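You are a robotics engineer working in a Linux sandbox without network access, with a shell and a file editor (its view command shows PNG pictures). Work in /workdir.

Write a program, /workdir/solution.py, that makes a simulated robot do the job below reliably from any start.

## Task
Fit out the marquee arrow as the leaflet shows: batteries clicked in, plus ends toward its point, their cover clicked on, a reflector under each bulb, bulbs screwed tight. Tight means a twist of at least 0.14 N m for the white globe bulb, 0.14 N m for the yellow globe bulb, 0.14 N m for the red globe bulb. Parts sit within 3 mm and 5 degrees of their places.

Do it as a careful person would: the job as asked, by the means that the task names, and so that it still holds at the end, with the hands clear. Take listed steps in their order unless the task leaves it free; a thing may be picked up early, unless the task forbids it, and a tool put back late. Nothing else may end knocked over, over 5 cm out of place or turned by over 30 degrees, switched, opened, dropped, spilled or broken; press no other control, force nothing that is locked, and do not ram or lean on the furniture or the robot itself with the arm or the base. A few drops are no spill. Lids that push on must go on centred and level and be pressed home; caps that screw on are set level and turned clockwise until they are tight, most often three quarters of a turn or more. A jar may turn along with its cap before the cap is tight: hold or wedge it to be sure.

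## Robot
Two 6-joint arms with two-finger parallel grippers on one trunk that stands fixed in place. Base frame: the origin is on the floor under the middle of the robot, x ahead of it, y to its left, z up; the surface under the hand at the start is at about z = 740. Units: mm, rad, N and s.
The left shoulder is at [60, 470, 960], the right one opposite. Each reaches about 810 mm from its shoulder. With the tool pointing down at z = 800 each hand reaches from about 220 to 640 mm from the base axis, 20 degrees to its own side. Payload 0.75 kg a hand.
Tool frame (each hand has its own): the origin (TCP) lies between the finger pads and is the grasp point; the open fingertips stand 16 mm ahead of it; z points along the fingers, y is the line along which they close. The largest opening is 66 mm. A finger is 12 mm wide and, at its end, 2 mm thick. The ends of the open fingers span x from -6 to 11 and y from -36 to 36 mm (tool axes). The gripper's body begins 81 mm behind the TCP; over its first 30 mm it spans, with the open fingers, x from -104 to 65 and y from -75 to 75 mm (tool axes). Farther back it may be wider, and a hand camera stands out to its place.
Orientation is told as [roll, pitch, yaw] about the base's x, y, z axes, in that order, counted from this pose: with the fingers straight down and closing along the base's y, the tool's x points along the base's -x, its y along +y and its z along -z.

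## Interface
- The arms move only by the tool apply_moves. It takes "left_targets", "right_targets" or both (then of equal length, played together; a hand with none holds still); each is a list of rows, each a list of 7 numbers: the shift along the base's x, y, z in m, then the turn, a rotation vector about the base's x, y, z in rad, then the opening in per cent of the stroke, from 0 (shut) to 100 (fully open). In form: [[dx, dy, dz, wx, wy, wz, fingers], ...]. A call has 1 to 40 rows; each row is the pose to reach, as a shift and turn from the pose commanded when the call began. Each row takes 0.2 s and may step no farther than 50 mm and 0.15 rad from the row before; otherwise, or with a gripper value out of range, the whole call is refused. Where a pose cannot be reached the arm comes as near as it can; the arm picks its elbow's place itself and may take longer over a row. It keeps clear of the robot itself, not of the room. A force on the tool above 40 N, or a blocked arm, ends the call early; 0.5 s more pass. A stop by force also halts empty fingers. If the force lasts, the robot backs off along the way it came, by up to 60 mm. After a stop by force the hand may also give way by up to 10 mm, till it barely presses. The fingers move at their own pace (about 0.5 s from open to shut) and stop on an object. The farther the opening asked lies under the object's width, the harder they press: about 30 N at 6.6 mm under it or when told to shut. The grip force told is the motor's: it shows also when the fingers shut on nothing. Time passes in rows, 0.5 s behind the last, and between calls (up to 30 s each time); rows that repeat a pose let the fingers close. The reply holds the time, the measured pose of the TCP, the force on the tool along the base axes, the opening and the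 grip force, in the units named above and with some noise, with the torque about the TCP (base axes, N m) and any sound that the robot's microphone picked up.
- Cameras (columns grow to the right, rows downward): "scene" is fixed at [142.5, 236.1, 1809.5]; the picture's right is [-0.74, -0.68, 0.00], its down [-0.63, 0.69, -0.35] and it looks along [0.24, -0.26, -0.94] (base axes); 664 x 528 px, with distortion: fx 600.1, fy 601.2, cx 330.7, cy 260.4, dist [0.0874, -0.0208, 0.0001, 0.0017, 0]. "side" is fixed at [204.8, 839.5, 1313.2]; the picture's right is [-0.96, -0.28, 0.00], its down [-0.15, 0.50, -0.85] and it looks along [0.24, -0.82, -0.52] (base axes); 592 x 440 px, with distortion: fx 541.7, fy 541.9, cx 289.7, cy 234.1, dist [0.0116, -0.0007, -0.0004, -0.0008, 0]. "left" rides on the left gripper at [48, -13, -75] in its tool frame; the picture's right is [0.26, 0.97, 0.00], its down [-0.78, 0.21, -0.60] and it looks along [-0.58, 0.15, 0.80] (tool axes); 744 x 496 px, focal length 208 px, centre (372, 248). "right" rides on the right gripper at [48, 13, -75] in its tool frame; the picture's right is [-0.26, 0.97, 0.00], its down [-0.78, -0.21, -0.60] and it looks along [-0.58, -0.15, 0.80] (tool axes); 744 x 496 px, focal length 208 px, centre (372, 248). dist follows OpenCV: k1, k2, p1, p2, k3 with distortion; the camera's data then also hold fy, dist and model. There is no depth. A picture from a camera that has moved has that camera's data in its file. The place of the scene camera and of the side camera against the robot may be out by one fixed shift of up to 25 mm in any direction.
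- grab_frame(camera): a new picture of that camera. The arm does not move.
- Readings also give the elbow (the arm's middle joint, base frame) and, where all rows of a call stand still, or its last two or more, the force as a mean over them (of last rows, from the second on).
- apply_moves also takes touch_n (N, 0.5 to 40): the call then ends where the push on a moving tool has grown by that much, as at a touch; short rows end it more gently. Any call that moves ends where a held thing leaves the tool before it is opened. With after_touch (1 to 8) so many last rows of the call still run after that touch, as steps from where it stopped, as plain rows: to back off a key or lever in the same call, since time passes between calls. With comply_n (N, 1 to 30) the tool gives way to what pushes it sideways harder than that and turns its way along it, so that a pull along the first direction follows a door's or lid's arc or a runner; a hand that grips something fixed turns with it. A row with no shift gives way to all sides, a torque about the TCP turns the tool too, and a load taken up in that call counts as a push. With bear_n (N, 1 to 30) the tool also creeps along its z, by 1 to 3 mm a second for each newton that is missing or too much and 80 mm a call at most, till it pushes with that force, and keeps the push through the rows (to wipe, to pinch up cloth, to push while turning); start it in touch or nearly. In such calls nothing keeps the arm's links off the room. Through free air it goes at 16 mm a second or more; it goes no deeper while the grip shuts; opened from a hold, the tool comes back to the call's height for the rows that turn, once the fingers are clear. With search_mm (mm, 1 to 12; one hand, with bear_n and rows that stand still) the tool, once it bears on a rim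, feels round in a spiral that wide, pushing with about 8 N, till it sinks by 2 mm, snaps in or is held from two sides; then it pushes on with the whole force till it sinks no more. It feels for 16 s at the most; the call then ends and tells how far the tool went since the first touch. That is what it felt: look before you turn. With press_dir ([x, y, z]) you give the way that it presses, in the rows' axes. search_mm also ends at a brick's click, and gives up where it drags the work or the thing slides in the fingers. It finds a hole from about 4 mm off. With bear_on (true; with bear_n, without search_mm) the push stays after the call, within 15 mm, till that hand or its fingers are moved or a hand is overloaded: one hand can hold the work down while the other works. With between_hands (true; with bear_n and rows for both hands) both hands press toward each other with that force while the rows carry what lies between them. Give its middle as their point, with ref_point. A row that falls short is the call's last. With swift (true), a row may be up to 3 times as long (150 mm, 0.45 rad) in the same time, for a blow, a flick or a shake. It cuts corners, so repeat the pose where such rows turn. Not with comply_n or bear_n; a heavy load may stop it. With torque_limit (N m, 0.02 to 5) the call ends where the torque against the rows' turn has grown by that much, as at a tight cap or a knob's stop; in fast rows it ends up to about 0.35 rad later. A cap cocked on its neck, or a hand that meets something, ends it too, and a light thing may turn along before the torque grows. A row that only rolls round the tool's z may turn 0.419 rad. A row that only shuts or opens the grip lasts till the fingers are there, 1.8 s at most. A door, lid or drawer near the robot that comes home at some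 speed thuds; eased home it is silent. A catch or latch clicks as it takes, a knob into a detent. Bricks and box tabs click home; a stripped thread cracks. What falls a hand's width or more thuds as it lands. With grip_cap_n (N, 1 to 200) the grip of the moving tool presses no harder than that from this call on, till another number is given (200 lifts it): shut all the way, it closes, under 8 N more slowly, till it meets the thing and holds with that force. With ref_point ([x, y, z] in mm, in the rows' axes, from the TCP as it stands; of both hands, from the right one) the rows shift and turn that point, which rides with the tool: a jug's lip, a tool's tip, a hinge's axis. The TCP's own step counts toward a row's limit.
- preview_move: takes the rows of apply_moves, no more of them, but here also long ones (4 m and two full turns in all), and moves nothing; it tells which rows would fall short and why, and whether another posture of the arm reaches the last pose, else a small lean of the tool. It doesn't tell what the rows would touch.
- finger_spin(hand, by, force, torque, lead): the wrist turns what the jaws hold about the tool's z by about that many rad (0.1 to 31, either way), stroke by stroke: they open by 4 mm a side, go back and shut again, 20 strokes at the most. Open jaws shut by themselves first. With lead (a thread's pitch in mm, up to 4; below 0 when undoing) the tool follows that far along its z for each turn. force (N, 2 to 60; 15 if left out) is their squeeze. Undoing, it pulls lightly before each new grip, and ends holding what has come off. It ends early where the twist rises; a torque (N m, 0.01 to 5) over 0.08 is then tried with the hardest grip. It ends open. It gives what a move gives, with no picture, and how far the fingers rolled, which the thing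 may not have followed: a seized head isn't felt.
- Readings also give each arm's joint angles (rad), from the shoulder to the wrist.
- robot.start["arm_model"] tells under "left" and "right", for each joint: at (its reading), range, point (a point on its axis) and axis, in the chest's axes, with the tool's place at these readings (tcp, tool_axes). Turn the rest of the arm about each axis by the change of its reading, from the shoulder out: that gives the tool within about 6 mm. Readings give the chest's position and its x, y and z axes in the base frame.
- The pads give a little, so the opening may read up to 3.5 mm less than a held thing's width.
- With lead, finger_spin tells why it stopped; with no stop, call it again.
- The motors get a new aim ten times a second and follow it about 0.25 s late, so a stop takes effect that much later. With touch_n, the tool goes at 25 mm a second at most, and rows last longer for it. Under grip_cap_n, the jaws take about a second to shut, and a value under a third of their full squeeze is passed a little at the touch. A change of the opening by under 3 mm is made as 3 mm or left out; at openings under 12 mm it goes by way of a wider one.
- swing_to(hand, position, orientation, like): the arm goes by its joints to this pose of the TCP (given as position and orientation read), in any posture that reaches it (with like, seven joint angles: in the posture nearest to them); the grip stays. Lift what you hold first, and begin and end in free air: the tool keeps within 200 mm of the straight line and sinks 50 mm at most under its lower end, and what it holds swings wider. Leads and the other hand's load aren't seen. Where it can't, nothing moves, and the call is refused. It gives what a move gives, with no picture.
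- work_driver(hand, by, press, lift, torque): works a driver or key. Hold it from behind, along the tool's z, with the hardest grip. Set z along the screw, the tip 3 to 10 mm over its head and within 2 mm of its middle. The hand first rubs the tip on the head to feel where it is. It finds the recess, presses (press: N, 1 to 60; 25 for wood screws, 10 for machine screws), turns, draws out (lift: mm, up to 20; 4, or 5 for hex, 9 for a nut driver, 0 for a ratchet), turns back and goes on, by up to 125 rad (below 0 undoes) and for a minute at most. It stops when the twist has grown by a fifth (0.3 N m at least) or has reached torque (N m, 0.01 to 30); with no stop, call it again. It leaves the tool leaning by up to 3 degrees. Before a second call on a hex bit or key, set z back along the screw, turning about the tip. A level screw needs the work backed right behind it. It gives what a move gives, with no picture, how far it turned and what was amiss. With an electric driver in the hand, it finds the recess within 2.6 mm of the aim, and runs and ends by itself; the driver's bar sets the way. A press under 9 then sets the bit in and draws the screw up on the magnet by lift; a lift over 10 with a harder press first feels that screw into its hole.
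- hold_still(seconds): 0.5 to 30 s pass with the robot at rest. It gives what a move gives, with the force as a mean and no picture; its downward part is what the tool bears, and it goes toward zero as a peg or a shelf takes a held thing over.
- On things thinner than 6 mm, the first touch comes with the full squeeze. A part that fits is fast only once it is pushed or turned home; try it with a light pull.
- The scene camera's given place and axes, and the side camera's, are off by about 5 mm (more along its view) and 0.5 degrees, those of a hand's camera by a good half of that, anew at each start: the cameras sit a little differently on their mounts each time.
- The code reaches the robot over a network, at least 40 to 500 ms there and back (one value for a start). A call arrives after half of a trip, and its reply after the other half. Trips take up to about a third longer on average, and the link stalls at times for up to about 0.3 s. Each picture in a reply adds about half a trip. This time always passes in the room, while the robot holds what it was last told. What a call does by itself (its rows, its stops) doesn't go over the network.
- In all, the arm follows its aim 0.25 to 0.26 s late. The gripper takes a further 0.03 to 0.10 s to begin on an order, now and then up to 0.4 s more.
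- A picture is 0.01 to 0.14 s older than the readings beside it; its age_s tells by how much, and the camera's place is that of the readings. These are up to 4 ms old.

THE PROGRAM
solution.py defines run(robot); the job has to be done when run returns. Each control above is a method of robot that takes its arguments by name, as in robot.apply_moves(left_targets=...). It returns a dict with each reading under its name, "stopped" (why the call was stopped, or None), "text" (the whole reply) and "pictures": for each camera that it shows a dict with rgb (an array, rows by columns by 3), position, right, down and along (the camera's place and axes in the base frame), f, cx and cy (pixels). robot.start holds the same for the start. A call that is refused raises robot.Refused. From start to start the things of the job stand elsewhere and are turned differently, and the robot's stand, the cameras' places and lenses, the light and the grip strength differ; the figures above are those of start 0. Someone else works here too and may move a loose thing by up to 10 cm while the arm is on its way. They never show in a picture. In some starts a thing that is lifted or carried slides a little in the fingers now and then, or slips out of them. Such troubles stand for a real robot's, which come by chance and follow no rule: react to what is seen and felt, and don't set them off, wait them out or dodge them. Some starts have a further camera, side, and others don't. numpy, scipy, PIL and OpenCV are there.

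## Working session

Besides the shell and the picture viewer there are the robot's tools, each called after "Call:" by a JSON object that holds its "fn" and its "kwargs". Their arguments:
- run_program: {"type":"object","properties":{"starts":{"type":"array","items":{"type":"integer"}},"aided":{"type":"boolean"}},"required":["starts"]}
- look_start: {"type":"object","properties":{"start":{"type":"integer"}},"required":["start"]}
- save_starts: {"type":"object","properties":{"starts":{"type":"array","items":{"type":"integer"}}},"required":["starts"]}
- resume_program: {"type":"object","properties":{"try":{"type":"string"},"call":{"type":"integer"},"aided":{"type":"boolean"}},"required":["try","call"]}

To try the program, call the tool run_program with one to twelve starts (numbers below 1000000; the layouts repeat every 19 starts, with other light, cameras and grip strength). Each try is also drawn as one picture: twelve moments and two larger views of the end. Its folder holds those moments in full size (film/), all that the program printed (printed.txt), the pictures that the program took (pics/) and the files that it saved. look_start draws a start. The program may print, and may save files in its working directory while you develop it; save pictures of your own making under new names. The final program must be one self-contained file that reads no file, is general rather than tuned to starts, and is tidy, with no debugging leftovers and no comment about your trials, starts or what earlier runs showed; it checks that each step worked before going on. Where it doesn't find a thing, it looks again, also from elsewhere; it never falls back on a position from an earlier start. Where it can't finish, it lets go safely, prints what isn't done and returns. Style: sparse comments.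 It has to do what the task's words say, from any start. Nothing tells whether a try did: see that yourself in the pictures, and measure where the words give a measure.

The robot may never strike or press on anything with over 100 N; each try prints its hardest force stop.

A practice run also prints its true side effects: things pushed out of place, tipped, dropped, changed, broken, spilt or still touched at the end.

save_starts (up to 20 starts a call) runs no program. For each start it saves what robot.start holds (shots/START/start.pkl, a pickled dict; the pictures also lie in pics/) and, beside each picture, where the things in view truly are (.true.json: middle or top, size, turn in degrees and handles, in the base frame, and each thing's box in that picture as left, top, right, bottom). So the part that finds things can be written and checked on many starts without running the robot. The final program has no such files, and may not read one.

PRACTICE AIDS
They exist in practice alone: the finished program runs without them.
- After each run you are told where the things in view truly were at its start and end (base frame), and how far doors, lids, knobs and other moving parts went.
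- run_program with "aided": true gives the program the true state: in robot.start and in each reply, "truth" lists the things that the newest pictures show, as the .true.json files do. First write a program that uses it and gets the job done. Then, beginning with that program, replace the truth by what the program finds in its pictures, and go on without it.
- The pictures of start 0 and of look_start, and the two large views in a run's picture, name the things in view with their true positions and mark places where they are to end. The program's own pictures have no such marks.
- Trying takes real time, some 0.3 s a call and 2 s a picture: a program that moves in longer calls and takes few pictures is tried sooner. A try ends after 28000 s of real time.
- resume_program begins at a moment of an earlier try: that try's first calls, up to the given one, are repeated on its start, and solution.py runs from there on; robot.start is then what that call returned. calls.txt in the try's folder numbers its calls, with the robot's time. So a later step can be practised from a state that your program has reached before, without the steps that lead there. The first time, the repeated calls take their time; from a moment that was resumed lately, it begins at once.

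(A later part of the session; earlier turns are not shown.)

```bash
cd /workdir; ls; wc -l src/*.py; cat src/g_hand.py
```

```text
build.py
dev
pics
py
runs
shots
solution.py
src
start0
sub.py
tmp
trc
tt
   375 src/a_core.py
   280 src/b_see.py
    80 src/c_cal.py
   154 src/d_parts.py
   205 src/e_survey.py
   273 src/f_bench.py
   724 src/g_hand.py
   301 src/h_job.py
  2392 total


# ---------------------------------------------------------------- handling

# point: the part's point that lies on the pads, at pad. rest: the height of its origin on the ground.
# Heights over its seat: at rim a part that misses is caught; it is lowered toward aim; below through it has entered.
Kind = namedtuple('Kind', 'model point pad width squeeze rest rim aim through turns')
KINDS = {'battery': Kind(battery_model, vec(0, 0, 0), vec(3, 0, 12), 14, 200, 7, 14, 7, 14.5, [0]),
         'cover': Kind(cover_model, vec(0, 0, 15), vec(3, 0, 12), 10, 200, 0, 7, 4, 6.2, [0, math.pi]),
         'reflector': Kind(reflector_model, vec(0, 0, 16), vec(2.5, 0, 8), 48, 12, 0, 18.5, 13, 15.5, ROUND)}
KINDS.update(dict.fromkeys(BULBS, Kind(bulb_model, vec(0, 0, 0), vec(0, 0, 5), 40, 15, 18.5, 11.8, 7.9, 10.4, -ROUND)))
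LYING_TILT, MOST_SLANT, TURN_STEP, LIFT, FIRM_SQUEEZE = math.radians(69), 0.68, 0.14, 28, 20
# Holds for a part in a tight spot: a point on its axis, its width there, and the angle from the axis to the closing line.
PINCHES = {'battery': [(0, 50, 0)] + [(z, 14, math.pi / 2) for z in (0, 15, -15)], 'reflector': [(14, 48, math.pi / 2)],
           'cover': [], **dict.fromkeys(BULBS, [(0, 40, math.pi / 2), (-30, 12, math.pi / 2)])}
NO_FORCE = np.zeros(3)
ORIENTATIONS = [pointing([0, 0, 0], yaw, lean).R @ rot([roll, 0, 0]) for yaw in np.radians(np.arange(0, 360, 15))
                for lean in (0, 0.15, -0.15, 0.3, -0.3, 0.45, -0.45, 0.58, -0.58, 0.68, -0.68, 0.8, -0.8, 0.92, -0.92) for roll in (0, 0.3, -0.3)]
TILTS = [rot(tilt * rot_z(way)[:, 0]) for tilt, count in ((0.16, 6), (0.38, 12), (0.6, 18)) for way in ROUND[::36 // count]]
WALL_GRIPS = [Pose(point - WALL / 2 * out + 9 * UP, R).shifted(R @ vec(-3, 0, -16) + 5 * abs(lean) * UP)
              for a, b, along, out in walls() for way in (1, -1) for lean in (0, 0.3, -0.3, 0.5, -0.5)
              for R in [pointing(a, heading(way * along), lean).R]
              for point in np.linspace(a + 20 * along, b - 20 * along, int(norm(b - a) / 14))]


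def slant(tool):
    return angle(tool.R[:, 2], -UP)


def central(grip):
    """Whether a wall grip is near enough to the arrow's middle to take most of its weight."""
    return norm((grip.p - WEIGHT_CENTRE)[:2]) < 75


def placements(held, seat):
    """Tool poses for a held part in a seat, for each turn of it that fits."""
    return [seat * Pose([0, 0, 0], rot_z(turn)) * held.pose.inv for turn in KINDS[held.kind].turns]


def best(options, complaint):
    """The thing of least cost among (cost, thing) pairs."""
    if not options:
        raise Trouble(complaint)
    return min(options, key=lambda option: option[0])[1]


class Hand(Arm):
    """An arm that handles the parts on a bench. What it holds has its pose in the tool frame."""

    bench, held_width = None, 0

    def park(self):
        goal = pointing([270, 560 * self.side, 1000], 0.2 * self.side)
        if norm(self.tool.p - goal.p) > 40:
            self.travel(goal)

    def travel(self, goal, opening=None):
        """Goes up, across and down to a pose, no higher than it has to."""
        start, level = self.tool, TABLE

        def raised(pose):
            return pose.shifted(UP * max(0, level - pose.p[2]))

        if self.bench:
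            points = gripper_points(round(max(self.width, opening or 0)))
            if self.held:
                points = np.vstack([points, self.held.surface])
            poses = [start] + [self.chain.pose(q) for q in self.line(self.q, goal, 12.0)]
            room = headroom(widened(self.bench.heights(), 10), poses, points)
            level = max(pose.p[2] - gap for pose, gap in zip(poses, room)) + 8
        goals = [raised(start)] * int(level > start.p[2] + 2) + [raised(goal)] + [goal] * int(level > goal.p[2])
        self.move(*goals, opening=opening)

    def rate(self, poses, heights, opening):
        """For each pose a cost that grows as room gets scarce; infinite if it is blocked or out of reach."""
        costs = np.array([0.0 if self.reaches(pose, 3) else np.inf for pose in poses])
        usable = np.flatnonzero(costs == 0)
        if len(usable):
            for margin, cost in ((2, np.inf), (5, 0.5), (9, 0.15)):
                room = headroom(widened(heights, margin), [poses[k] for k in usable], gripper_points(round(opening)))
                costs[usable[room < 0]] += cost
        for k in usable:
            costs[k] += 0.02 * abs(self.chain.joints(poses[k])[5]) + 0.01 * max(0, self.chain.span(poses[k]) - 570)
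        return costs

    def see_arrow(self, view):
        """Corrects the arrow's pose from a picture."""
        view = view.past(self.held) if self.held else view
        bench, model, spread = self.bench, arrow_model(self.bench.filled), [6, 6, 1, 0.003, 0.003, 0.04]
        fit = Fit([view], model, bench.arrow, spread, (10, 6, 4, 3, 2))
        if fit.score < 0.66:
            P('arrow weak', fit.score, fit.count)  #D
            turned = [bench.arrow.turned(rot_z(turn), self.tool.p) for turn in np.linspace(-0.5, 0.5, 41)]
            guesses = reddest(view, [pose.shifted(shift) for pose in turned for shift in disc(18, 3)])
            fits = [Fit([view], model, guess, spread, (12, 8, 5, 3, 2)) for guess in guesses]
            fit = max([fit] + fits, key=lambda fit: fit.count)
        P('arrow', fit.pose.minus(bench.arrow) * [1, 1, 1, 1e3, 1e3, 1e3], fit.score, fit.count)  #D
        if fit.score < 0.5 or fit.count < 30:
            raise Trouble('the arrow is not where it was')
        bench.arrow = flat(*state_of(fit.pose), ARROW_FOOT)
        return fit.pose

    def holds(self):
        return -6.5 < self.width - self.held_width < 2

    def see_held(self, view, needed=True):
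        """Corrects the held part's pose in the hand."""
        held, kind = self.held, KINDS[self.held.kind]
        if not self.holds():
            raise Trouble(f'the {held.kind} is not between the fingers')
        point = held.pose(kind.point)
        turns = (0,) if held.kind in BULBS else SWINGS
        guesses = [held.pose.turned(rot_y(turn), point).shifted([0, -point[1], 0]) for turn in turns]
        views, spread = [view.within(self.tool)], [2, 0.5, 2, 0.04, 0.08, 0.04]
        fit = Fit(views, kind.model, guesses[0], spread, (5, 3, 2, 2))
        fit = clearer(fit, locate(views, kind.model, guesses, disc(8)[:, [0, 2, 1]], spread))
        if held.kind in BULBS:
            fit = along_base(views, fit, spread)
        P('held', fit.pose.p, fit.pose.R[:, 2], 'moved', fit.pose.minus(held.pose) * [1, 1, 1, 1e3, 1e3, 1e3], fit.score, fit.count)  #D
        if fit.score >= 0.4:
            held.pose = Pose(fit.pose.p, framed(fit.pose.R[:, 2], UP)) if held.kind == 'battery' else fit.pose
        elif needed:
            raise Trouble(f'the {held.kind} is not seen in the hand')

    # Taking a part

    def lookout(self, part):
        """Tool pose for a look at a loose part. One that seems to lie in other things lies on them."""
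        for _ in range(3):
            with contextlib.suppress(Missing):
                return self.grasp_aside(part)[0].shifted(40 * UP)
            part.pose = part.raised(8)
        return self.grasp_aside(part)[0].shifted(40 * UP)

    def inspect(self, part):
        """Finds a loose part's exact pose from above it."""
        self.travel(self.lookout(part), STROKE)
        kind, pose, views = KINDS[part.kind], part.pose, [self.look()]
        guesses = [part.raised(rise).nudged(vec(0, 0, 0, 0, 0, turn)) for rise in (0, 5, -5, 11, 17, 23)
                   for turn in ((0,) if part.kind == 'reflector' else (0, 0.09, -0.09, 0.18, -0.18))]
        fit = locate(views, kind.model, guesses, disc(12), [4, 4, 3, 0.03, 0.03, 0.08])
        if fit.score < 0.88:
            guesses = [guess.turned(tilt, guess(kind.point)) for guess in map(part.raised, (0, 7, 14, 21)) for tilt in TILTS]
            fit = clearer(fit, locate(views, kind.model, guesses, disc(12), [4, 4, 4, 0.1, 0.1, 0.2]))
        P('inspect', part.kind, fit.pose.p, fit.pose.R[:, 2], 'from', fit.pose.p - pose.p, fit.score, fit.count, tb(part.kind, pose.p))  #D
        if fit.score < 0.58 or fit.count < 15:
            raise Missing(part)
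        part.pose = fit.pose
        if part.kind == 'battery':
            part.pose = Pose(fit.pose.p, framed(fit.pose.R[:, 2], -UP))

    def inspect_bulb(self, part):
        """Finds a bulb's globe and, from several sides unless it stands in the rack, its axis."""
        bench, views, centre, axis = self.bench, [], part.pose.p, np.zeros(3)
        guesses = [Pose(part.raised(z - centre[2]).p) for z in TABLE + np.arange(18, 64, 6)]
        for _ in range(4):
            poses = [Pose(centre + 62 * UP - 5 * R[:, 2], R) for R in ORIENTATIONS]
            eyes = np.array([pose(self.mount.p) for pose in poses])
            costs = self.rate(poses, bench.heights(), STROKE) + [slant(pose) ** 2 for pose in poses]
            costs += 3 * np.maximum(0, unit(eyes - centre) @ axis - 0.2)
            if views:
                costs -= np.min([np.linalg.norm(eyes - view.pose.p, axis=1) for view in views], 0) / 70
            self.travel(best([option for option in zip(costs, poses) if option[0] < 9], 'a bulb is out of reach'), STROKE)
            view = self.look()
            fit = locate([view], globe_model, guesses, disc(6 if views else 12), [4, 4, 4, 0.01, 0.01, 0.01])
            P('globe', fit.pose.p, 'from', fit.pose.p - centre, fit.score, fit.count, tb(part.kind, centre))  #D
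            if fit.score < 0.55 or fit.count < 12:
                raise Missing(part)
            centre = centre if views else fit.pose.p
            view.pose = view.pose.shifted(centre - fit.pose.p)
            views.append(view)
            part.pose, ground = Pose(centre), bench.ground_at(centre)
            guesses = [Pose(centre + z * UP) for z in (0, 3, -3)]
            if bench.racked(centre):
                return
            scores = axis_scores(views, centre)
            axis, score = AXES[np.argmax(scores)], scores.max()
            P('axis', axis, math.degrees(angle(axis, UP)), score)  #D
            if views[1:] and (score > 5 * len(views) + 2 or (score > 9 and len(views) == 4)):
                guess = Pose(centre, turn_onto(UP, axis))
                part.pose = Fit(views, bulb_model, guess, [1, 1, 1, 0.08, 0.08, 0.08], (3, 2, 2)).pose
                return
            axis = axis * (score > 6)
        if centre[2] - ground < 28:
            raise Trouble('the base of a bulb is not seen')

    def grasps(self, part, depth=1.0):
        """Costs and tool poses for gripping a loose part, with the fingertips reaching that share of their usual depth."""
        kind, axes = KINDS[part.kind], part.pose.R
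        if part.kind in BULBS:
            turns = [R for R in ORIENTATIONS if abs(R[:, 1] @ axes[:, 2]) < 0.72]
        else:
            level = axes @ LYING.R.T if part.kind == 'battery' else axes
            turns = [level @ pointing(UP, yaw, lean).R for lean in (0, 0.15, -0.15, 0.3, -0.3, 0.45, -0.45)
                     for yaw in (ROUND[::2] if part.kind == 'reflector' else (0, math.pi))]
        pad = vec(*kind.pad[:2], FINGERTIP - depth * (FINGERTIP - kind.pad[2]))
        poses = [Pose(part.pose(kind.point) - R @ pad, R) for R in turns]
        costs = self.rate(poses, self.bench.heights(part), kind.width + 12)
        costs += [4 * max(0, abs(R[:, 1] @ axes[:, 2]) - 0.35) for R in turns]
        return [(cost + slant(pose) ** 2, pose) for cost, pose in zip(costs, poses) if cost < np.inf]

    def pinch(self, part):
        """The least cramped of all holds on a part: tool pose, width and opening."""
        maps, options = [widened(self.bench.heights(part), margin) for margin in (0, 2, 4)], []
        for z, width, across in PINCHES[part.kind]:
            poses = [Pose(part.pose([0, 0, z]) - R @ vec(3, 0, 12), R) for R in ORIENTATIONS
                     if abs(math.acos(min(1, abs(R[:, 1] @ part.pose.R[:, 2]))) - across) < 0.14]
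            for pose in filter(self.reaches, poses):
                room = np.ravel([headroom(heights, [pose], gripper_points(width + 8)) for heights in maps])
                options += [(slant(pose) ** 2 + np.clip(-room / 4, 0, 1).sum(), (pose, width, width + 8))] * bool(room[0] > -4)
        if not options:
            raise Missing(part, 'cannot be gripped')
        return best(options, None)

    def grasp_aside(self, part):
        """The best hold for laying a part down elsewhere; a bulb that has its base up is to come down on its side."""
        width = KINDS[part.kind].width
        options = [(cost + 3 * (1 - depth), tool) for depth in (1, 0.7, 0.4) for cost, tool in self.grasps(part, depth)]
        if part.kind in BULBS:
            options = [(cost + 4 * max(0, angle(-part.pose.R[:, 2], tool.R[:, 2]) - 1.7), tool) for cost, tool in options]
        return (best(options, None), width, width + 14) if options else self.pinch(part)

    def placings(self, held, seat, heights):
        """Costs and tool poses for a held part in a seat."""
        kind, poses = KINDS[held.kind], placements(held, seat)
        clear = UP * (kind.rim + 6) * (held.kind == 'battery')
        return self.rate([pose.shifted(clear) for pose in poses], heights, kind.width + 8), poses

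    def grasp_for(self, part, seat):
        """The best grasp from which a part can go straight into its seat, or None."""
        heights, options = self.bench.heights(part), []
        for cost, tool in self.grasps(part):
            held = Part(part.kind, tool.inv * part.pose)
            if part.kind in BULBS:
                base = -held.pose.R[:, 2]
                if angle(base, UP) > MOST_SLANT or abs(base[1]) > 0.4 or (base[0] < 0.1 and angle(part.pose.R[:, 2], UP) > 0.1):
                    continue
                cost += 1.5 * angle(base, UP) ** 2 + 0.5 * abs(base[1])
            options.append((cost, tool, held))
        found, holds = [], set()
        for cost, tool, held in sorted(options, key=lambda option: option[0]):
            if found and cost > min(total for total, _ in found):
                break
            hold = tuple((held.pose.R[:, 2] * 12).round())
            if hold in holds:
                continue
            holds.add(hold)
            if part.kind in BULBS:
                extra = 0 if len(self.stroke(held, seat, heights)) > 5 else np.inf
            else:
                extra = self.placings(held, seat, heights)[0].min()
            found += [(cost + extra, tool)] * bool(extra < np.inf)
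        return best(found, None) if found else None

    def take(self, part, k):
        """Picks a part up; tells whether it is held so that it can go into seat k."""
        kind, seat = KINDS[part.kind], self.bench.arrow * self.bench.seat(part.kind, k)
< truncated lines 282-468 >
...licked:
                self.bear(self.chain.joints(Pose([*tool.p[:2], self.tool.p[2]], tool.R)), -force * UP)
                P('press', force, self.tool.p - tool.p, self.force, self.clicked)  #D
        self.relax()
        return self.clicked

    def click_on(self, k):
        for _, tool in self.entries(k):
            if self.press(tool, 32):
                return self.let_go(6)

    def lay_in(self, k):
        """Lays the held battery level in its slot; a pinch is too weak to press it home for certain."""
        for seat, tool in self.entries(k):
            for _ in range(4):
                if self.press(tool, 8):
                    return self.let_go(5)
                self.see_held(self.look())
                rise = (self.tool.R @ self.held.pose.R)[2, 2]
                P('lying', rise, self.over(seat), self.bench.arrow.R.T @ (self.tool(self.held.pose.p) - seat.p))  #D
                if abs(rise) < 0.07 and self.over(seat) < 8.8:
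                    self.bench.begun = 'battery', k
                    return self.let_go(5)
                # An end that is caught on the slot's wall tips up; the nub at the plus end is caught lower down.
                tool = tool.shifted(seat.R[:, 2] * (1.2 if rise < -0.035 else -1.2))
                eased = Pose([*tool.p[:2], self.tool.p[2] + 2.5], tool.R)
                for _ in range(2):
                    self.move(eased, pace=6.0, force=NO_FORCE)
                self.move(eased.shifted(-4 * UP), pace=4.0, force=NO_FORCE)

    def hover(self, name, k, opening):
        """Goes to just over the part in a seat, turning the hand as little as it can."""
        above = Part(name, (self.bench.arrow * self.bench.seat(name, k)).shifted(24 * UP))
        options = [(cost + norm(pose.minus(self.tool)[3:]), pose) for cost, pose in self.grasps(above)]
        tool = best(options, f'the seat of the {name} is out of reach')
        self.travel(tool, opening)
        return tool

    def push_home(self, name, k):
        """Presses a battery that lies in its slot down with the fingertips until it clicks."""
        bench, kind = self.bench, KINDS[name]
        tool = self.hover(name, k, kind.width + 10)
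        seat = self.see_arrow(self.look()) * bench.seat(name, k)
        self.grip(4)
        tool = tool.shifted(seat.p + kind.rest * UP - tool([kind.pad[0], 0, FINGERTIP]))
        self.settle(tool.shifted(9 * UP), 1.0)
        self.move(tool.shifted(4 * UP), pace=4.0, force=NO_FORCE)
        if not self.press(tool, 32) and (self.tool.p - tool.p)[2] > 1.2:
            bench.begun = None
            raise Trouble('the battery does not click in')

    def set_in(self, k):
        seat, _ = next(self.entries(k))
        for push in (0, 2, 4):
            if self.over(seat) > 2.5:
                self.move(self.tool.shifted((0.5 - self.over(seat)) * UP), pace=6.0, force=-push * UP)
                P('set', self.tool(self.held.pose.p) - seat.p, self.force)  #D
        if self.over(seat) > 4:
            raise Trouble('the reflector sticks on its socket')
        self.bench.begun = 'reflector', k
        self.let_go()

    def check_seat(self, name, k):
        """Makes sure, by one of some pictures, that a reflector or a bulb sits in its place."""
        bench, model = self.bench, globe_model if name in BULBS else seated_reflector_model
        if norm(self.tool.p - bench.arrow(bench.seat(name, k).p)) > 60:
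            self.hover(name, k, STROKE)
        for rise, turn in ((30, 0), (10, 0.6), (10, 0.6)):
            self.move(Pose(self.tool.p + rise * UP, self.tool.R @ rot_z(-turn * np.sign(self.q[5]))))
            view = self.look()
            seat = self.see_arrow(view) * bench.seat(name, k)
            fit = Fit([view], model, seat, [2, 2, 3, 0.06, 0.06, 0.06], (5, 3, 2, 2))
            P('seated', name, k, fit.pose.minus(seat) * [1, 1, 1, 1e3, 1e3, 1e3], fit.score, fit.count, tb(name, seat.p))  #D
            if fit.score > 0.42 and norm(fit.pose.p - seat.p) < 2.8 and angle(fit.pose.R[:, 2], UP) < 0.08:
                return
        bench.begun = bench.begun if name in BULBS else None
        raise Trouble(f'the {name} is not in its seat')

    # Screwing a bulb in

    def stroke(self, held, seat, heights):
        """The longest run of tool poses that turns a held bulb clockwise in its socket."""
        costs, poses = self.placings(held, seat, heights)
        runs = [[]]
        for cost, pose in zip(np.tile(costs, 2), poses * 2):
            if cost == np.inf:
                runs.append([])
            else:
                runs[-1].append(pose)
        return max(runs, key=len)[:len(poses) - 3]

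    def helix(self, way, lead):
        """Joint rows that turn the held bulb about the upright as far as there is room, rising by lead each turn."""
        start, heights = self.tool, widened(self.bench.heights(), 2)
        axis, rows = start(self.held.pose.p), [self.q]
        while len(rows) < 45:
            turned = TURN_STEP * len(rows)
            pose = start.turned(rot_z(way * turned), axis).shifted(UP * lead * turned / (2 * math.pi))
            q = self.chain.joints(pose)
            blocked = headroom(heights, [pose], gripper_points(KINDS[self.held.kind].width + 8))[0] < 0
            if blocked or not self.reaches(pose, -5) or np.abs(q - rows[-1]).max() > 0.5:
                break
            rows.append(q)
        return rows[1:]

    def turn(self, push):
        """One clockwise stroke from where the tool is; tells whether a rising twist ended it."""
        rows = self.helix(-1, -PITCH)
        if not rows:
            raise Trouble('there is no room to turn the bulb')
        before = self.q[5], self.tool(self.held.pose.p)  #D
        stopped = self.follow(rows, force=-push * UP, torque_limit=0.15)
        P('turn', len(rows) * TURN_STEP, self.q[5] - before[0], self.tool(self.held.pose.p) - before[1], self.force, self.torque, self.width)  #D
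        if stopped and 'torque' not in stopped:
            raise Trouble(stopped)
        return bool(stopped)

    def regrip(self, name, k):
        """Takes a bulb that stands in its socket from above, at a stroke's start; tells how high it stands."""
        bench, kind = self.bench, KINDS[name]
        run = self.stroke(Part(name, Pose(kind.pad, DOWNWARD)), bench.arrow * bench.seat(name, k), bench.heights())
        tool = best([(0, pose) for pose in run[:1]], 'the socket is out of reach').shifted(6 * UP)
        if slant(self.tool) > 0.04 or norm(self.tool.p - tool.p) > 9:
            self.move(self.tool.shifted(40 * UP))
            self.travel(tool.shifted(40 * UP), kind.width + 14)
            self.move(tool)
        else:
            self.follow([np.r_[self.q[:5], self.chain.joints(tool)[5]]])
        view = self.look()
        seat = self.see_arrow(view) * bench.seat(name, k)
        fit = locate([view], globe_model, [seat.shifted(z * UP) for z in range(0, 13, 2)], disc(2), [2, 2, 2, 0.01, 0.01, 0.01])
        P('regrip', fit.pose.p - seat.p, fit.score, fit.count, tb(name, seat.p))  #D
        if fit.score < 0.55:
            bench.begun = None
            raise Trouble('the bulb is not in its socket')
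        centre = vec(*seat.p[:2], fit.pose.p[2])
        self.settle(tool.shifted(centre - tool(kind.pad)), 0.8, 3)
        self.grip(0, kind.squeeze)
        self.held, self.held_width = Part(name, self.tool.inv * Pose(centre)), kind.width
        return centre[2] - seat.p[2]

    def off_thread(self, view, k):
        """Where the held bulb is from the start of its thread, be the arrow flat on the table or hanging from the bulb."""
        bench, view, bulb = self.bench, view.past(self.held), self.tool(self.held.pose.p)
        start = bench.seat(self.held.kind, k).p + THREAD * UP
        shift = bulb - bench.arrow(start - 1.5 * UP)
        hanging = [bench.arrow.shifted(shift).turned(rot(np.cross(UP, out) * max(shift[2], 0) / lever + turn * UP), bulb)
                   for way in ROUND[::3] for out in [rot_z(way)[:, 0]] for turn in (0, 0.025, -0.025, 0.05, -0.05)
                   for lever in [((bench.arrow(lifted(OUTLINE, 0)) - bulb) @ out).max()]]
        fits = [Fit([view], arrow_model(bench.filled), guess, [5, 5, 3, 0.02, 0.02, 0.04], (8, 5, 3, 2))
                for guess in [bench.arrow] + reddest(view, hanging)]
        return max(fits, key=lambda fit: fit.count).pose.inv(bulb) - start

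    def comes_out(self, seat, k):
        """Whether a light pull, and then a longer one, lifts the held bulb out of its socket."""
        start = self.tool
        for rise in (5, 16):
            self.move(self.tool.shifted((THREAD + rise - self.over(seat)) * UP), pace=6.0, force=NO_FORCE)
            view = self.look()
            self.see_held(view, needed=False)
            off = self.off_thread(view, k)
            P('pulled', rise, off, self.tool(self.held.pose.p) - seat.p, self.force)  #D
            if off[2] < rise / 3 and norm(off[:2]) < 4:
                self.move(start, pace=6.0, force=NO_FORCE)
                return False
        return True

    def start_thread(self, k):
        """Sets the held bulb in its socket and turns it; it is let go only once its thread has caught."""
        (seat, _), loose = next(self.entries(k)), False
        try:
            self.turn(3.5)
            loose = self.comes_out(seat, k)
        finally:
            if not loose:
                self.bench.begun = self.held.kind, k
                self.let_go(16)
        if loose:
            raise Awkward('the thread does not catch')

    def screw_home(self, name, k):
        """Turns a bulb that stands in its socket, stroke by stroke, until it is down and tight."""
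        idle, enough = [0.1], 0.27
        for _ in range(12):
            height, start = self.regrip(name, k), self.q[5]
            try:
                resists = self.turn(3.0 if height > THREAD - 1 else 0.5) or self.torque[2] > 0.22
                height -= (self.q[5] - start) * PITCH / (2 * math.pi)
                if not resists:
                    idle.append(self.torque[2])
                elif height < 2:
                    if self.tighten(np.median(idle), enough):
                        return
                    enough = max(enough - 0.03, 0.19)
            finally:
                self.let_go(16)
        raise Trouble('the bulb does not get tight')

    def tighten(self, idle, enough):
        """Holds the arrow down and twists on; tells whether the twist, less the wrist's own friction, got to be enough."""
        self.grip(0, FIRM_SQUEEZE)
        self.bear(self.q, -6 * UP)
        twists = [0.0] * 3
        while len(twists) < 27 and self.aim[5] < self.chain.limits[5, 1] - 0.03:
            self.send([self.aim + vec(0, 0, 0, 0, 0, 0.012)] * 2)
            twists.append(self.torque[2] - idle)
            if np.mean(twists[-4:]) > enough or twists[-1] > enough + 0.09:
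                P('tighten', np.array(twists[3:]), idle, self.q[5])  #D
                return True
        P('tighten not', np.array(twists[3:]), idle, self.q[5])  #D
        return False

    # Sliding the arrow

    def pull(self, arrows):
        """The best grip on a wall for sliding the arrow through these poses: merit, grip and the poses it serves."""
        bench, points = self.bench, gripper_points(14)
        loads = [drag_load(before, after) for before, after in zip(arrows, arrows[1:])]
        grips = [grip for grip in WALL_GRIPS if self.reaches(arrows[0] * grip, 6)]
        if not grips:
            return 0, None, []
        costs = self.rate([arrows[0] * grip for grip in grips], bench.heights(walls=False), 14)
        around, options = widened(bench.heights(arrow=False), 4), [(0, None, [])]
        # Feet that are off the table catch on its edge unless their end of the arrow is raised.
        hanging = lifted(OUTLINE, 0)[bench.overhang(state_of(arrows[0])) > SAFE_OVERHANG + 15] - WEIGHT_CENTRE
        for cost, grip in zip(costs, grips):
            tools, levers = [arrows[0] * grip], []
            for arrow, (force, moment) in zip(arrows[1:] if cost < np.inf else [], loads):
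                lever = 0 if central(grip) else abs(moment - np.cross(grip.p, force)[2])
                tool = arrow * grip
                if (np.maximum(np.array(levers + [lever]) - 60, 0).sum() > 120 or not self.reaches(tool, 6)
                        or abs(self.chain.joints(tool)[5] - self.chain.joints(tools[-1])[5]) > 1):
                    break
                tools.append(tool)
                levers.append(lever)
            if levers:
                count = int(np.argmin(np.r_[headroom(around, tools[1:], points) > 0, False]))
                merit = count / (1 + np.mean(levers) / 200 + 0.3 * cost + 0.3 * slant(grip))
                catches = len(hanging) and not (central(grip) and hanging.mean(0) @ (grip.p - WEIGHT_CENTRE) > 0)
                options.append((merit / (1 + 9 * catches), grip, arrows[1:count + 1]))
        return max(options, key=lambda option: option[0])

    def raise_by(self, rise):
        """Lifts a load by about so many mm; tells the force that it takes."""
        start = self.tool
        for weight in (6, 8, 9.5, 11):
            self.move(start.shifted(rise * UP), pace=6.0, force=weight * UP)
            P('raise', weight, (self.tool.p - start.p)[2], self.force)  #D
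            if (self.tool.p - start.p)[2] > rise / 3:
                break
        return weight

    def slide(self, grip, arrows):
        """Pinches a wall and slides the arrow through the poses; near its middle, the wall is raised a little."""
        bench = self.bench
        self.travel((bench.arrow * grip).shifted(30 * UP), 30)
        self.see_arrow(self.look())
        tool = bench.arrow * grip
        self.move(tool.shifted(15 * UP), opening=14)
        self.move(tool, pace=12.0)
        self.settle(tool, 1.5)
        self.grip(0)
        P('pinch', self.width, self.tool.minus(tool)[:3], tb('arrow'))  #D
        if not 0.3 < self.width < 6:
            self.grip(14)
            raise Trouble('the fingers missed the wall')
        grip = bench.arrow.inv * self.tool
        try:
            rise, weight, drag = (7, self.raise_by(7), 1.2) if central(grip) else (0, -1.5, 3.5)
            rows = [self.chain.joints(arrow * grip.shifted(rise * UP), 3.0) for arrow in arrows]
            ways = [after.R @ drag_load(before, after)[0] for before, after in zip([bench.arrow] + arrows, arrows)]
            stopped = self.follow(rows, force=drag * np.array(ways) + weight * UP)
            P('slid', weight, self.tool.minus(arrows[-1] * grip), self.force, self.torque, self.width)  #D
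            bench.arrow = flat(*state_of(self.tool * grip.inv), ARROW_FOOT)
            if stopped:
                raise Trouble(stopped)
            if rise:
                self.move(bench.arrow * grip, pace=4.0, force=NO_FORCE)
        finally:
            self.let_go(12)
        self.move(self.tool.shifted(45 * UP))
```

```bash
cd /workdir; cat src/a_core.py
```

```text
"""Fits out the marquee arrow: batteries, cover, reflectors, bulbs."""
import contextlib
import copy
import itertools
import math
import re
from collections import namedtuple
from functools import cached_property, lru_cache

import cv2
import numpy as np
from scipy.optimize import least_squares
from scipy.sparse import csgraph, csr_matrix
from scipy.spatial.transform import Rotation

from harness import P, checkpoint, tb  #D
cv2.setNumThreads(1)

TABLE = 740.0
UP = np.array([0.0, 0.0, 1.0])
DOWNWARD = np.diag([-1.0, 1.0, -1.0])
STROKE, FINGERTIP = 66.0, 16.0
PLATE_FRONT, PLATE_TOP = 177.0, 834.0  # the plate that the arms stand on


class Trouble(Exception):
    """A step did not work."""


# ---------------------------------------------------------------- geometry

def vec(*values):
    return np.array(values, float)


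def norm(v):
    return float(np.linalg.norm(v))


def unit(v):
    return v / (np.linalg.norm(v, axis=-1, keepdims=True) + 1e-12)


def rot(v):
    return cv2.Rodrigues(np.asarray(v, float))[0]


def rotvec(R):
    return Rotation.from_matrix(R).as_rotvec()


def rot_y(a):
    c, s = math.cos(a), math.sin(a)
    return np.array([[c, 0, s], [0, 1, 0], [-s, 0, c]])


def rot_z(a):
    c, s = math.cos(a), math.sin(a)
    return np.array([[c, -s, 0], [s, c, 0], [0, 0, 1]])


def wrap(a):
    return (a + math.pi) % (2 * math.pi) - math.pi


def heading(v):
    return math.atan2(v[1], v[0])


def angle(a, b):
    return math.acos(np.clip(unit(a) @ unit(b), -1, 1))


def turn_onto(a, b):
    """The least rotation that takes direction a to direction b."""
    return rot(unit(np.cross(a, b)) * angle(a, b))


def framed(z, x):
    """The rotation with that z axis whose x axis is nearest to x."""
    y = unit(np.cross(z, x))
    return np.c_[np.cross(y, z), y, z]


class Pose:
    def __init__(self, p, R=None):
        self.p = np.array(p, float)
        self.R = np.eye(3) if R is None else R

    def __mul__(self, other):
        return Pose(self.p + self.R @ other.p, self.R @ other.R)

    def __call__(self, points):
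        return np.asarray(points, float) @ self.R.T + self.p

    @property
    def inv(self):
        return Pose(-self.R.T @ self.p, self.R.T)

    @property
    def yaw(self):
        return heading(self.R[:, 0])

    def shifted(self, d):
        return Pose(self.p + d, self.R)

    def turned(self, R, about):
        return Pose(about + R @ (self.p - about), R @ self.R)

    def nudged(self, x):
        return Pose(self.p + x[:3], rot(x[3:]) @ self.R)

    def minus(self, other):
        return np.r_[self.p - other.p, rotvec(self.R @ other.R.T)]


def flat(x, y, yaw, z=TABLE):
    return Pose([x, y, z], rot_z(yaw))


def pointing(p, yaw, lean=0.0):
    """Tool pose, fingers down, that leans toward its yaw about the closing line."""
    return Pose(p, rot_z(yaw) @ rot_y(-lean) @ DOWNWARD)


# -------------------------------------------------------------------- arms

class Chain:
    """Kinematics of one arm. Errors: 6 joint zeros, 3 shifts, 2 tilts, 3 lengths."""

    def __init__(self, model, chest, errors=np.zeros(14)):
        self.model, self.chest = model, chest
        points = np.array(model['point'])
        upper = points[3] - points[1]
        hand = np.array(model['tcp']) - points[5]
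        side = model['axis'][0][2]
        self.signs = vec(side, 1, 1, side, 1, side)
        self.bend = math.atan2(norm(upper[:2]), upper[2]) - model['at'][1]
        self.lengths = vec(norm(upper), norm(points[5] - points[3]), norm(hand)) + errors[11:]
        self.zeros = errors[:6]
        self.base = Pose(chest + points[1] + errors[6:9], rot(np.r_[errors[9:11], 0]))
        self.limits = np.delete(model['range'], 2, 0)

    def frames(self, q):
        q = q + self.zeros
        waist = self.base.R @ rot_z(q[0])
        elbow = self.base.p + self.lengths[0] * (waist @ rot_y(q[1] + self.bend))[:, 2]
        forearm = waist @ rot_y(q[1] + q[2]) @ rot_z(q[3])
        wrist = elbow + self.lengths[1] * forearm[:, 2]
        R = forearm @ rot_y(q[4]) @ rot_z(q[5])
        points = [self.base.p, self.base.p, elbow, wrist, wrist, wrist]
        axes = [waist[:, 2], waist[:, 1], waist[:, 1], forearm[:, 2], forearm[:, 1], R[:, 2]]
        return Pose(wrist + self.lengths[2] * R[:, 2], R), np.array(points), np.array(axes)

    def pose(self, q):
        return self.frames(q)[0]

    def jacobian(self, q):
        tool, points, axes = self.frames(q)
        return np.vstack([np.cross(axes, tool.p - points).T, axes.T])

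    def span(self, tool):
        return norm(tool.p - self.lengths[2] * tool.R[:, 2] - self.base.p)

    def joints(self, tool, slack=1e-6):
        """Elbow-up joint angles; out of reach the arm is stretched toward the pose."""
        tool = self.base.inv * tool
        a, b, c = self.lengths
        w = tool.p - c * tool.R[:, 2]
        d = min(norm(w), a + b - slack)
        q0 = heading(w)
        inner = math.acos(np.clip((a * a + d * d - b * b) / (2 * a * d), -1, 1))
        q1 = math.atan2(norm(w[:2]), w[2]) - inner - self.bend
        q2 = math.acos(np.clip((d * d - a * a - b * b) / (2 * a * b), -1, 1)) + self.bend
        M = (rot_z(q0) @ rot_y(q1 + q2)).T @ tool.R
        wrist = heading(M[:, 2]), math.acos(np.clip(M[2, 2], -1, 1)), math.atan2(M[2, 1], -M[2, 0])
        return vec(q0, q1, q2, *wrist) - self.zeros


class Arm:
    """Moves one arm in calibrated space and makes up for its joints' friction."""

    STIFFNESS = vec(150, 235, 235, 20, 20, 10)
    NOISE = vec(1.2, 2.0, 2.5, 4.0, 3.5, 4.0) * 1e-3
    SPAN = 594.0

    def __init__(self, robot, name):
        start = robot.start
        self.robot, self.name = robot, name
        self.side = 1 if name == 'left' else -1
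        self.nominal = self.chain = Chain(start['arm_model'][name], np.array(start['chest position']))
        along = unit(vec(-0.5766, 0.1528 * self.side, 0.8026))
        right = unit(np.cross(np.cross(along, [0.256 * self.side, 0.9667, 0]), along))
        self.nominal_mount = self.mount = Pose([48.2, -12.75 * self.side, -75.0],
                                               np.c_[right, np.cross(along, right), along])
        self.opening = STROKE
        self.read(start)
        self.command = Pose(self.nominal.pose(self.q).p, DOWNWARD)
        self.aim = self.nominal.joints(self.command)
        self.bias, self.play = np.zeros(6), vec(5.5, 12, 7.5, 2, 1.5, 4) * 1e-3
        self.bias = self.aim - self.aim_for(self.q)
        self.doubt = np.tile(np.diag([0.01, 0.002]) ** 2, (6, 1, 1))
        self.lost, self.clicked, self.held, self.load = False, False, None, np.zeros(6)

    @property
    def tool(self):
        return self.chain.pose(self.q)

    def read(self, reply):
        def get(key):
            return np.array(reply[f'{self.name}_{key}'], float)

        turn = Rotation.from_euler('xyz', get('orientation')).as_matrix()
        self.q = self.nominal.joints(Pose(get('position'), turn @ DOWNWARD))
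        self.width = float(get('width'))
        self.force, self.torque = get('wrist_force'), get('torque')
        self.reply = reply

    def reaches(self, tool, margin=0.0):
        if self.chain.span(tool) > self.SPAN - margin:
            return False
        q = self.chain.joints(tool)
        inside = (q > self.chain.limits[:, 0] + 0.1) & (q < self.chain.limits[:, 1] - 0.1)
        if not (inside.all() and q[4] > 0.3 and abs(q[3]) < 1.5):
            return False
        if tool.p[0] > PLATE_FRONT + 160:
            return True
        points = self.nominal.pose(q)(gripper_points(STROKE))
        return not ((points[:, 0] < PLATE_FRONT + 8) & (points[:, 2] < PLATE_TOP + 8)).any()

    def line(self, q, goal, pace=45.0):
        """Joint rows of an eased straight move from the joints q."""
        start, end = self.chain.pose(q), self.chain.joints(goal, 3.0)
        change = goal.minus(start)
        lean = np.cross(start.R[:, 2], goal.R[:, 2])
        lean = unit(lean) * angle(start.R[:, 2], goal.R[:, 2])
        steps = max(norm(change[:3]) / pace, norm(change[3:]) / 0.14, np.abs(end - q).max() / 0.2)
        count = int(1.3 * steps) + 2
        rows = []
        for t in np.linspace(0, 1, count + 1)[1:]:
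            s = t + 0.3 * t * t * (1 - t) * 3 - 0.3 * t * (1 - t) ** 2
            row = self.chain.joints(Pose(start.p + s * change[:3], rot(s * lean) @ start.R), 3.0)
            row[5] = q[5] + s * (end[5] - q[5])
            rows.append(row)
        return rows

    def stretch(self, q):
        """How much more than usual the arm's own weight loads the shoulder."""
        wrist = self.nominal.frames(q)[1][3] - self.nominal.base.p
        return vec(0, norm(wrist[:2]) / 555 - 0.72, 0, 0, 0, 0)

    def aim_for(self, q, way=0):
        """The motor aims under which the joints, coming that way, stop at q."""
        stretch = self.stretch(q)
        return q + self.bias - 0.04 * stretch + way * (1 + stretch) * self.play

    def aims(self, rows):
        """Motor aims that lead each joint through its friction; and each joint's last way."""
        aims, last, aim, way = [], self.q, self.aim - self.load, np.zeros(6)
        for row in rows:
            moving = np.abs(row - last) > 7e-4
            way = np.where(moving, np.sign(row - last), way)
            aim = np.where(moving, self.aim_for(row, way), aim)
            last = np.where(moving, row, last)
            aims.append(aim)
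        return aims, way

    def strain(self, q, force):
        return self.chain.jacobian(q)[:3].T @ force / 1000 / self.STIFFNESS

    def send(self, aims, opening=None, **options):
        """Plays motor aims, split to the robot's limits; returns why it stopped, if it did."""
        if opening is not None:
            self.opening = min(opening, STROKE)
        rows, last = [], self.aim
        for aim in aims:
            step = self.nominal.pose(aim).minus(self.nominal.pose(last))
            rolls = np.abs(aim - last)[:5].max() < 1e-9
            turn = abs(aim - last)[5] / 0.4 if rolls else norm(step[3:]) / 0.145
            parts = int(max(norm(step[:3]) / 48, turn)) + 1
            rows += [last + (aim - last) * (k + 1) / parts for k in range(parts)]
            last = aim
        while rows:
            targets = []
            for aim in rows[:40]:
                change = self.nominal.pose(aim).minus(self.command)
                if norm(change[3:]) > 2.9:
                    break
                targets.append([*(change[:3] / 1000), *change[3:], 100 * self.opening / STROKE])
            try:
                reply = self.robot.apply_moves(**{self.name + '_targets': targets}, **options)
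            except self.robot.Refused as refusal:
                raise Trouble(str(refusal))
            self.aim = rows[len(targets) - 1]
            self.command = self.nominal.pose(self.aim)
            rows = rows[len(targets):]
            self.read(reply)
            self.clicked |= bool(re.search('heard.*(snap|click)', reply['text']))
            if reply['stopped']:
                self.resync()
                return reply['stopped']
        return None

    def resync(self):
        """Guesses the robot's commanded pose after the robot itself has changed it."""
        self.aim, self.lost, self.load = self.aim_for(self.q), True, np.zeros(6)
        self.command = self.nominal.pose(self.aim)

    def follow(self, rows, opening=None, force=None, **options):
        """Moves through joint rows against a force; with none it learns the joints' sag and friction."""
        before = self.q
        aims, way = self.aims(rows)
        forces = np.broadcast_to(0 if force is None else force, (len(rows), 3))
        loads = np.array([self.strain(row, force) for row, force in zip(rows, forces)])
        self.load = loads[-1]
        stopped = self.send(aims + loads, opening, **options)
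        if force is None and not stopped:
            if not self.lost and norm(self.tool.p - self.chain.pose(rows[-1]).p) > 30:
                self.resync()
                return 'the arm fell short'
            if self.chain.span(self.tool) < self.SPAN + 6:  # a stretched arm's joints are too ill defined
                self.learn(way, np.abs(np.array(rows) - before).max(0))
        return stopped

    def learn(self, way, travel):
        if self.lost:
            self.aim, self.lost = self.aim_for(self.q, way), False
            self.command = self.nominal.pose(self.aim)
            self.doubt[:, 0, 0] += (2 * self.NOISE + self.play * (way == 0)) ** 2
            return
        self.doubt[:, 0, 0] += (0.25 * self.NOISE) ** 2 + (0.012 * min(travel[:5].max(), 0.4)) ** 2
        self.doubt[:, 1, 1] += (0.002 * min(travel[:5].max(), 0.4)) ** 2
        surprises = self.aim - self.aim_for(self.q, way)
        for k in np.flatnonzero(way):
            h = vec(1, way[k])
            gain = self.doubt[k] @ h / (h @ self.doubt[k] @ h + self.NOISE[k] ** 2)
            self.bias[k] += gain[0] * surprises[k]
            self.play[k] = max(0, self.play[k] + gain[1] * surprises[k])
            self.doubt[k] -= np.outer(gain, h @ self.doubt[k])

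    def move(self, *goals, opening=None, pace=45.0, force=None):
        rows = [self.q]
        for goal in goals:
            rows += self.line(rows[-1], goal, pace)
        stopped = self.follow(rows[1:], opening, force)
        if stopped:
            raise Trouble(stopped)

    def settle(self, goal, within=0.6, tries=4):
        """Corrects the pose until the tool is within so many mm of the goal."""
        for _ in range(tries):
            error = self.tool.minus(goal)
            if norm(error[:3] * [1, 1, 0.5]) + 30 * norm(error[3:]) < within + 0.15:
                break
            self.move(goal, pace=12.0)

    def bear(self, q, force):
        """Presses with a force from where the joints q would put the tool."""
        self.load = self.strain(q, force)
        aim = self.aim_for(q) + self.load
        return self.send([(self.aim + aim) / 2, aim])

    def relax(self):
        return self.bear(self.q, np.zeros(3))

    def grip(self, opening, force=200):
        self.send([self.aim] * 2, opening, grip_cap_n=force)

    def look(self):
        picture = self.robot.grab_frame(camera=self.name)['pictures'][self.name]
        view = View(picture)
        self.q = view.q = self.nominal.joints(view.pose * self.nominal_mount.inv)
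        view.arm, view.width = self, self.width
        view.pose = self.tool * self.mount
        return view
```

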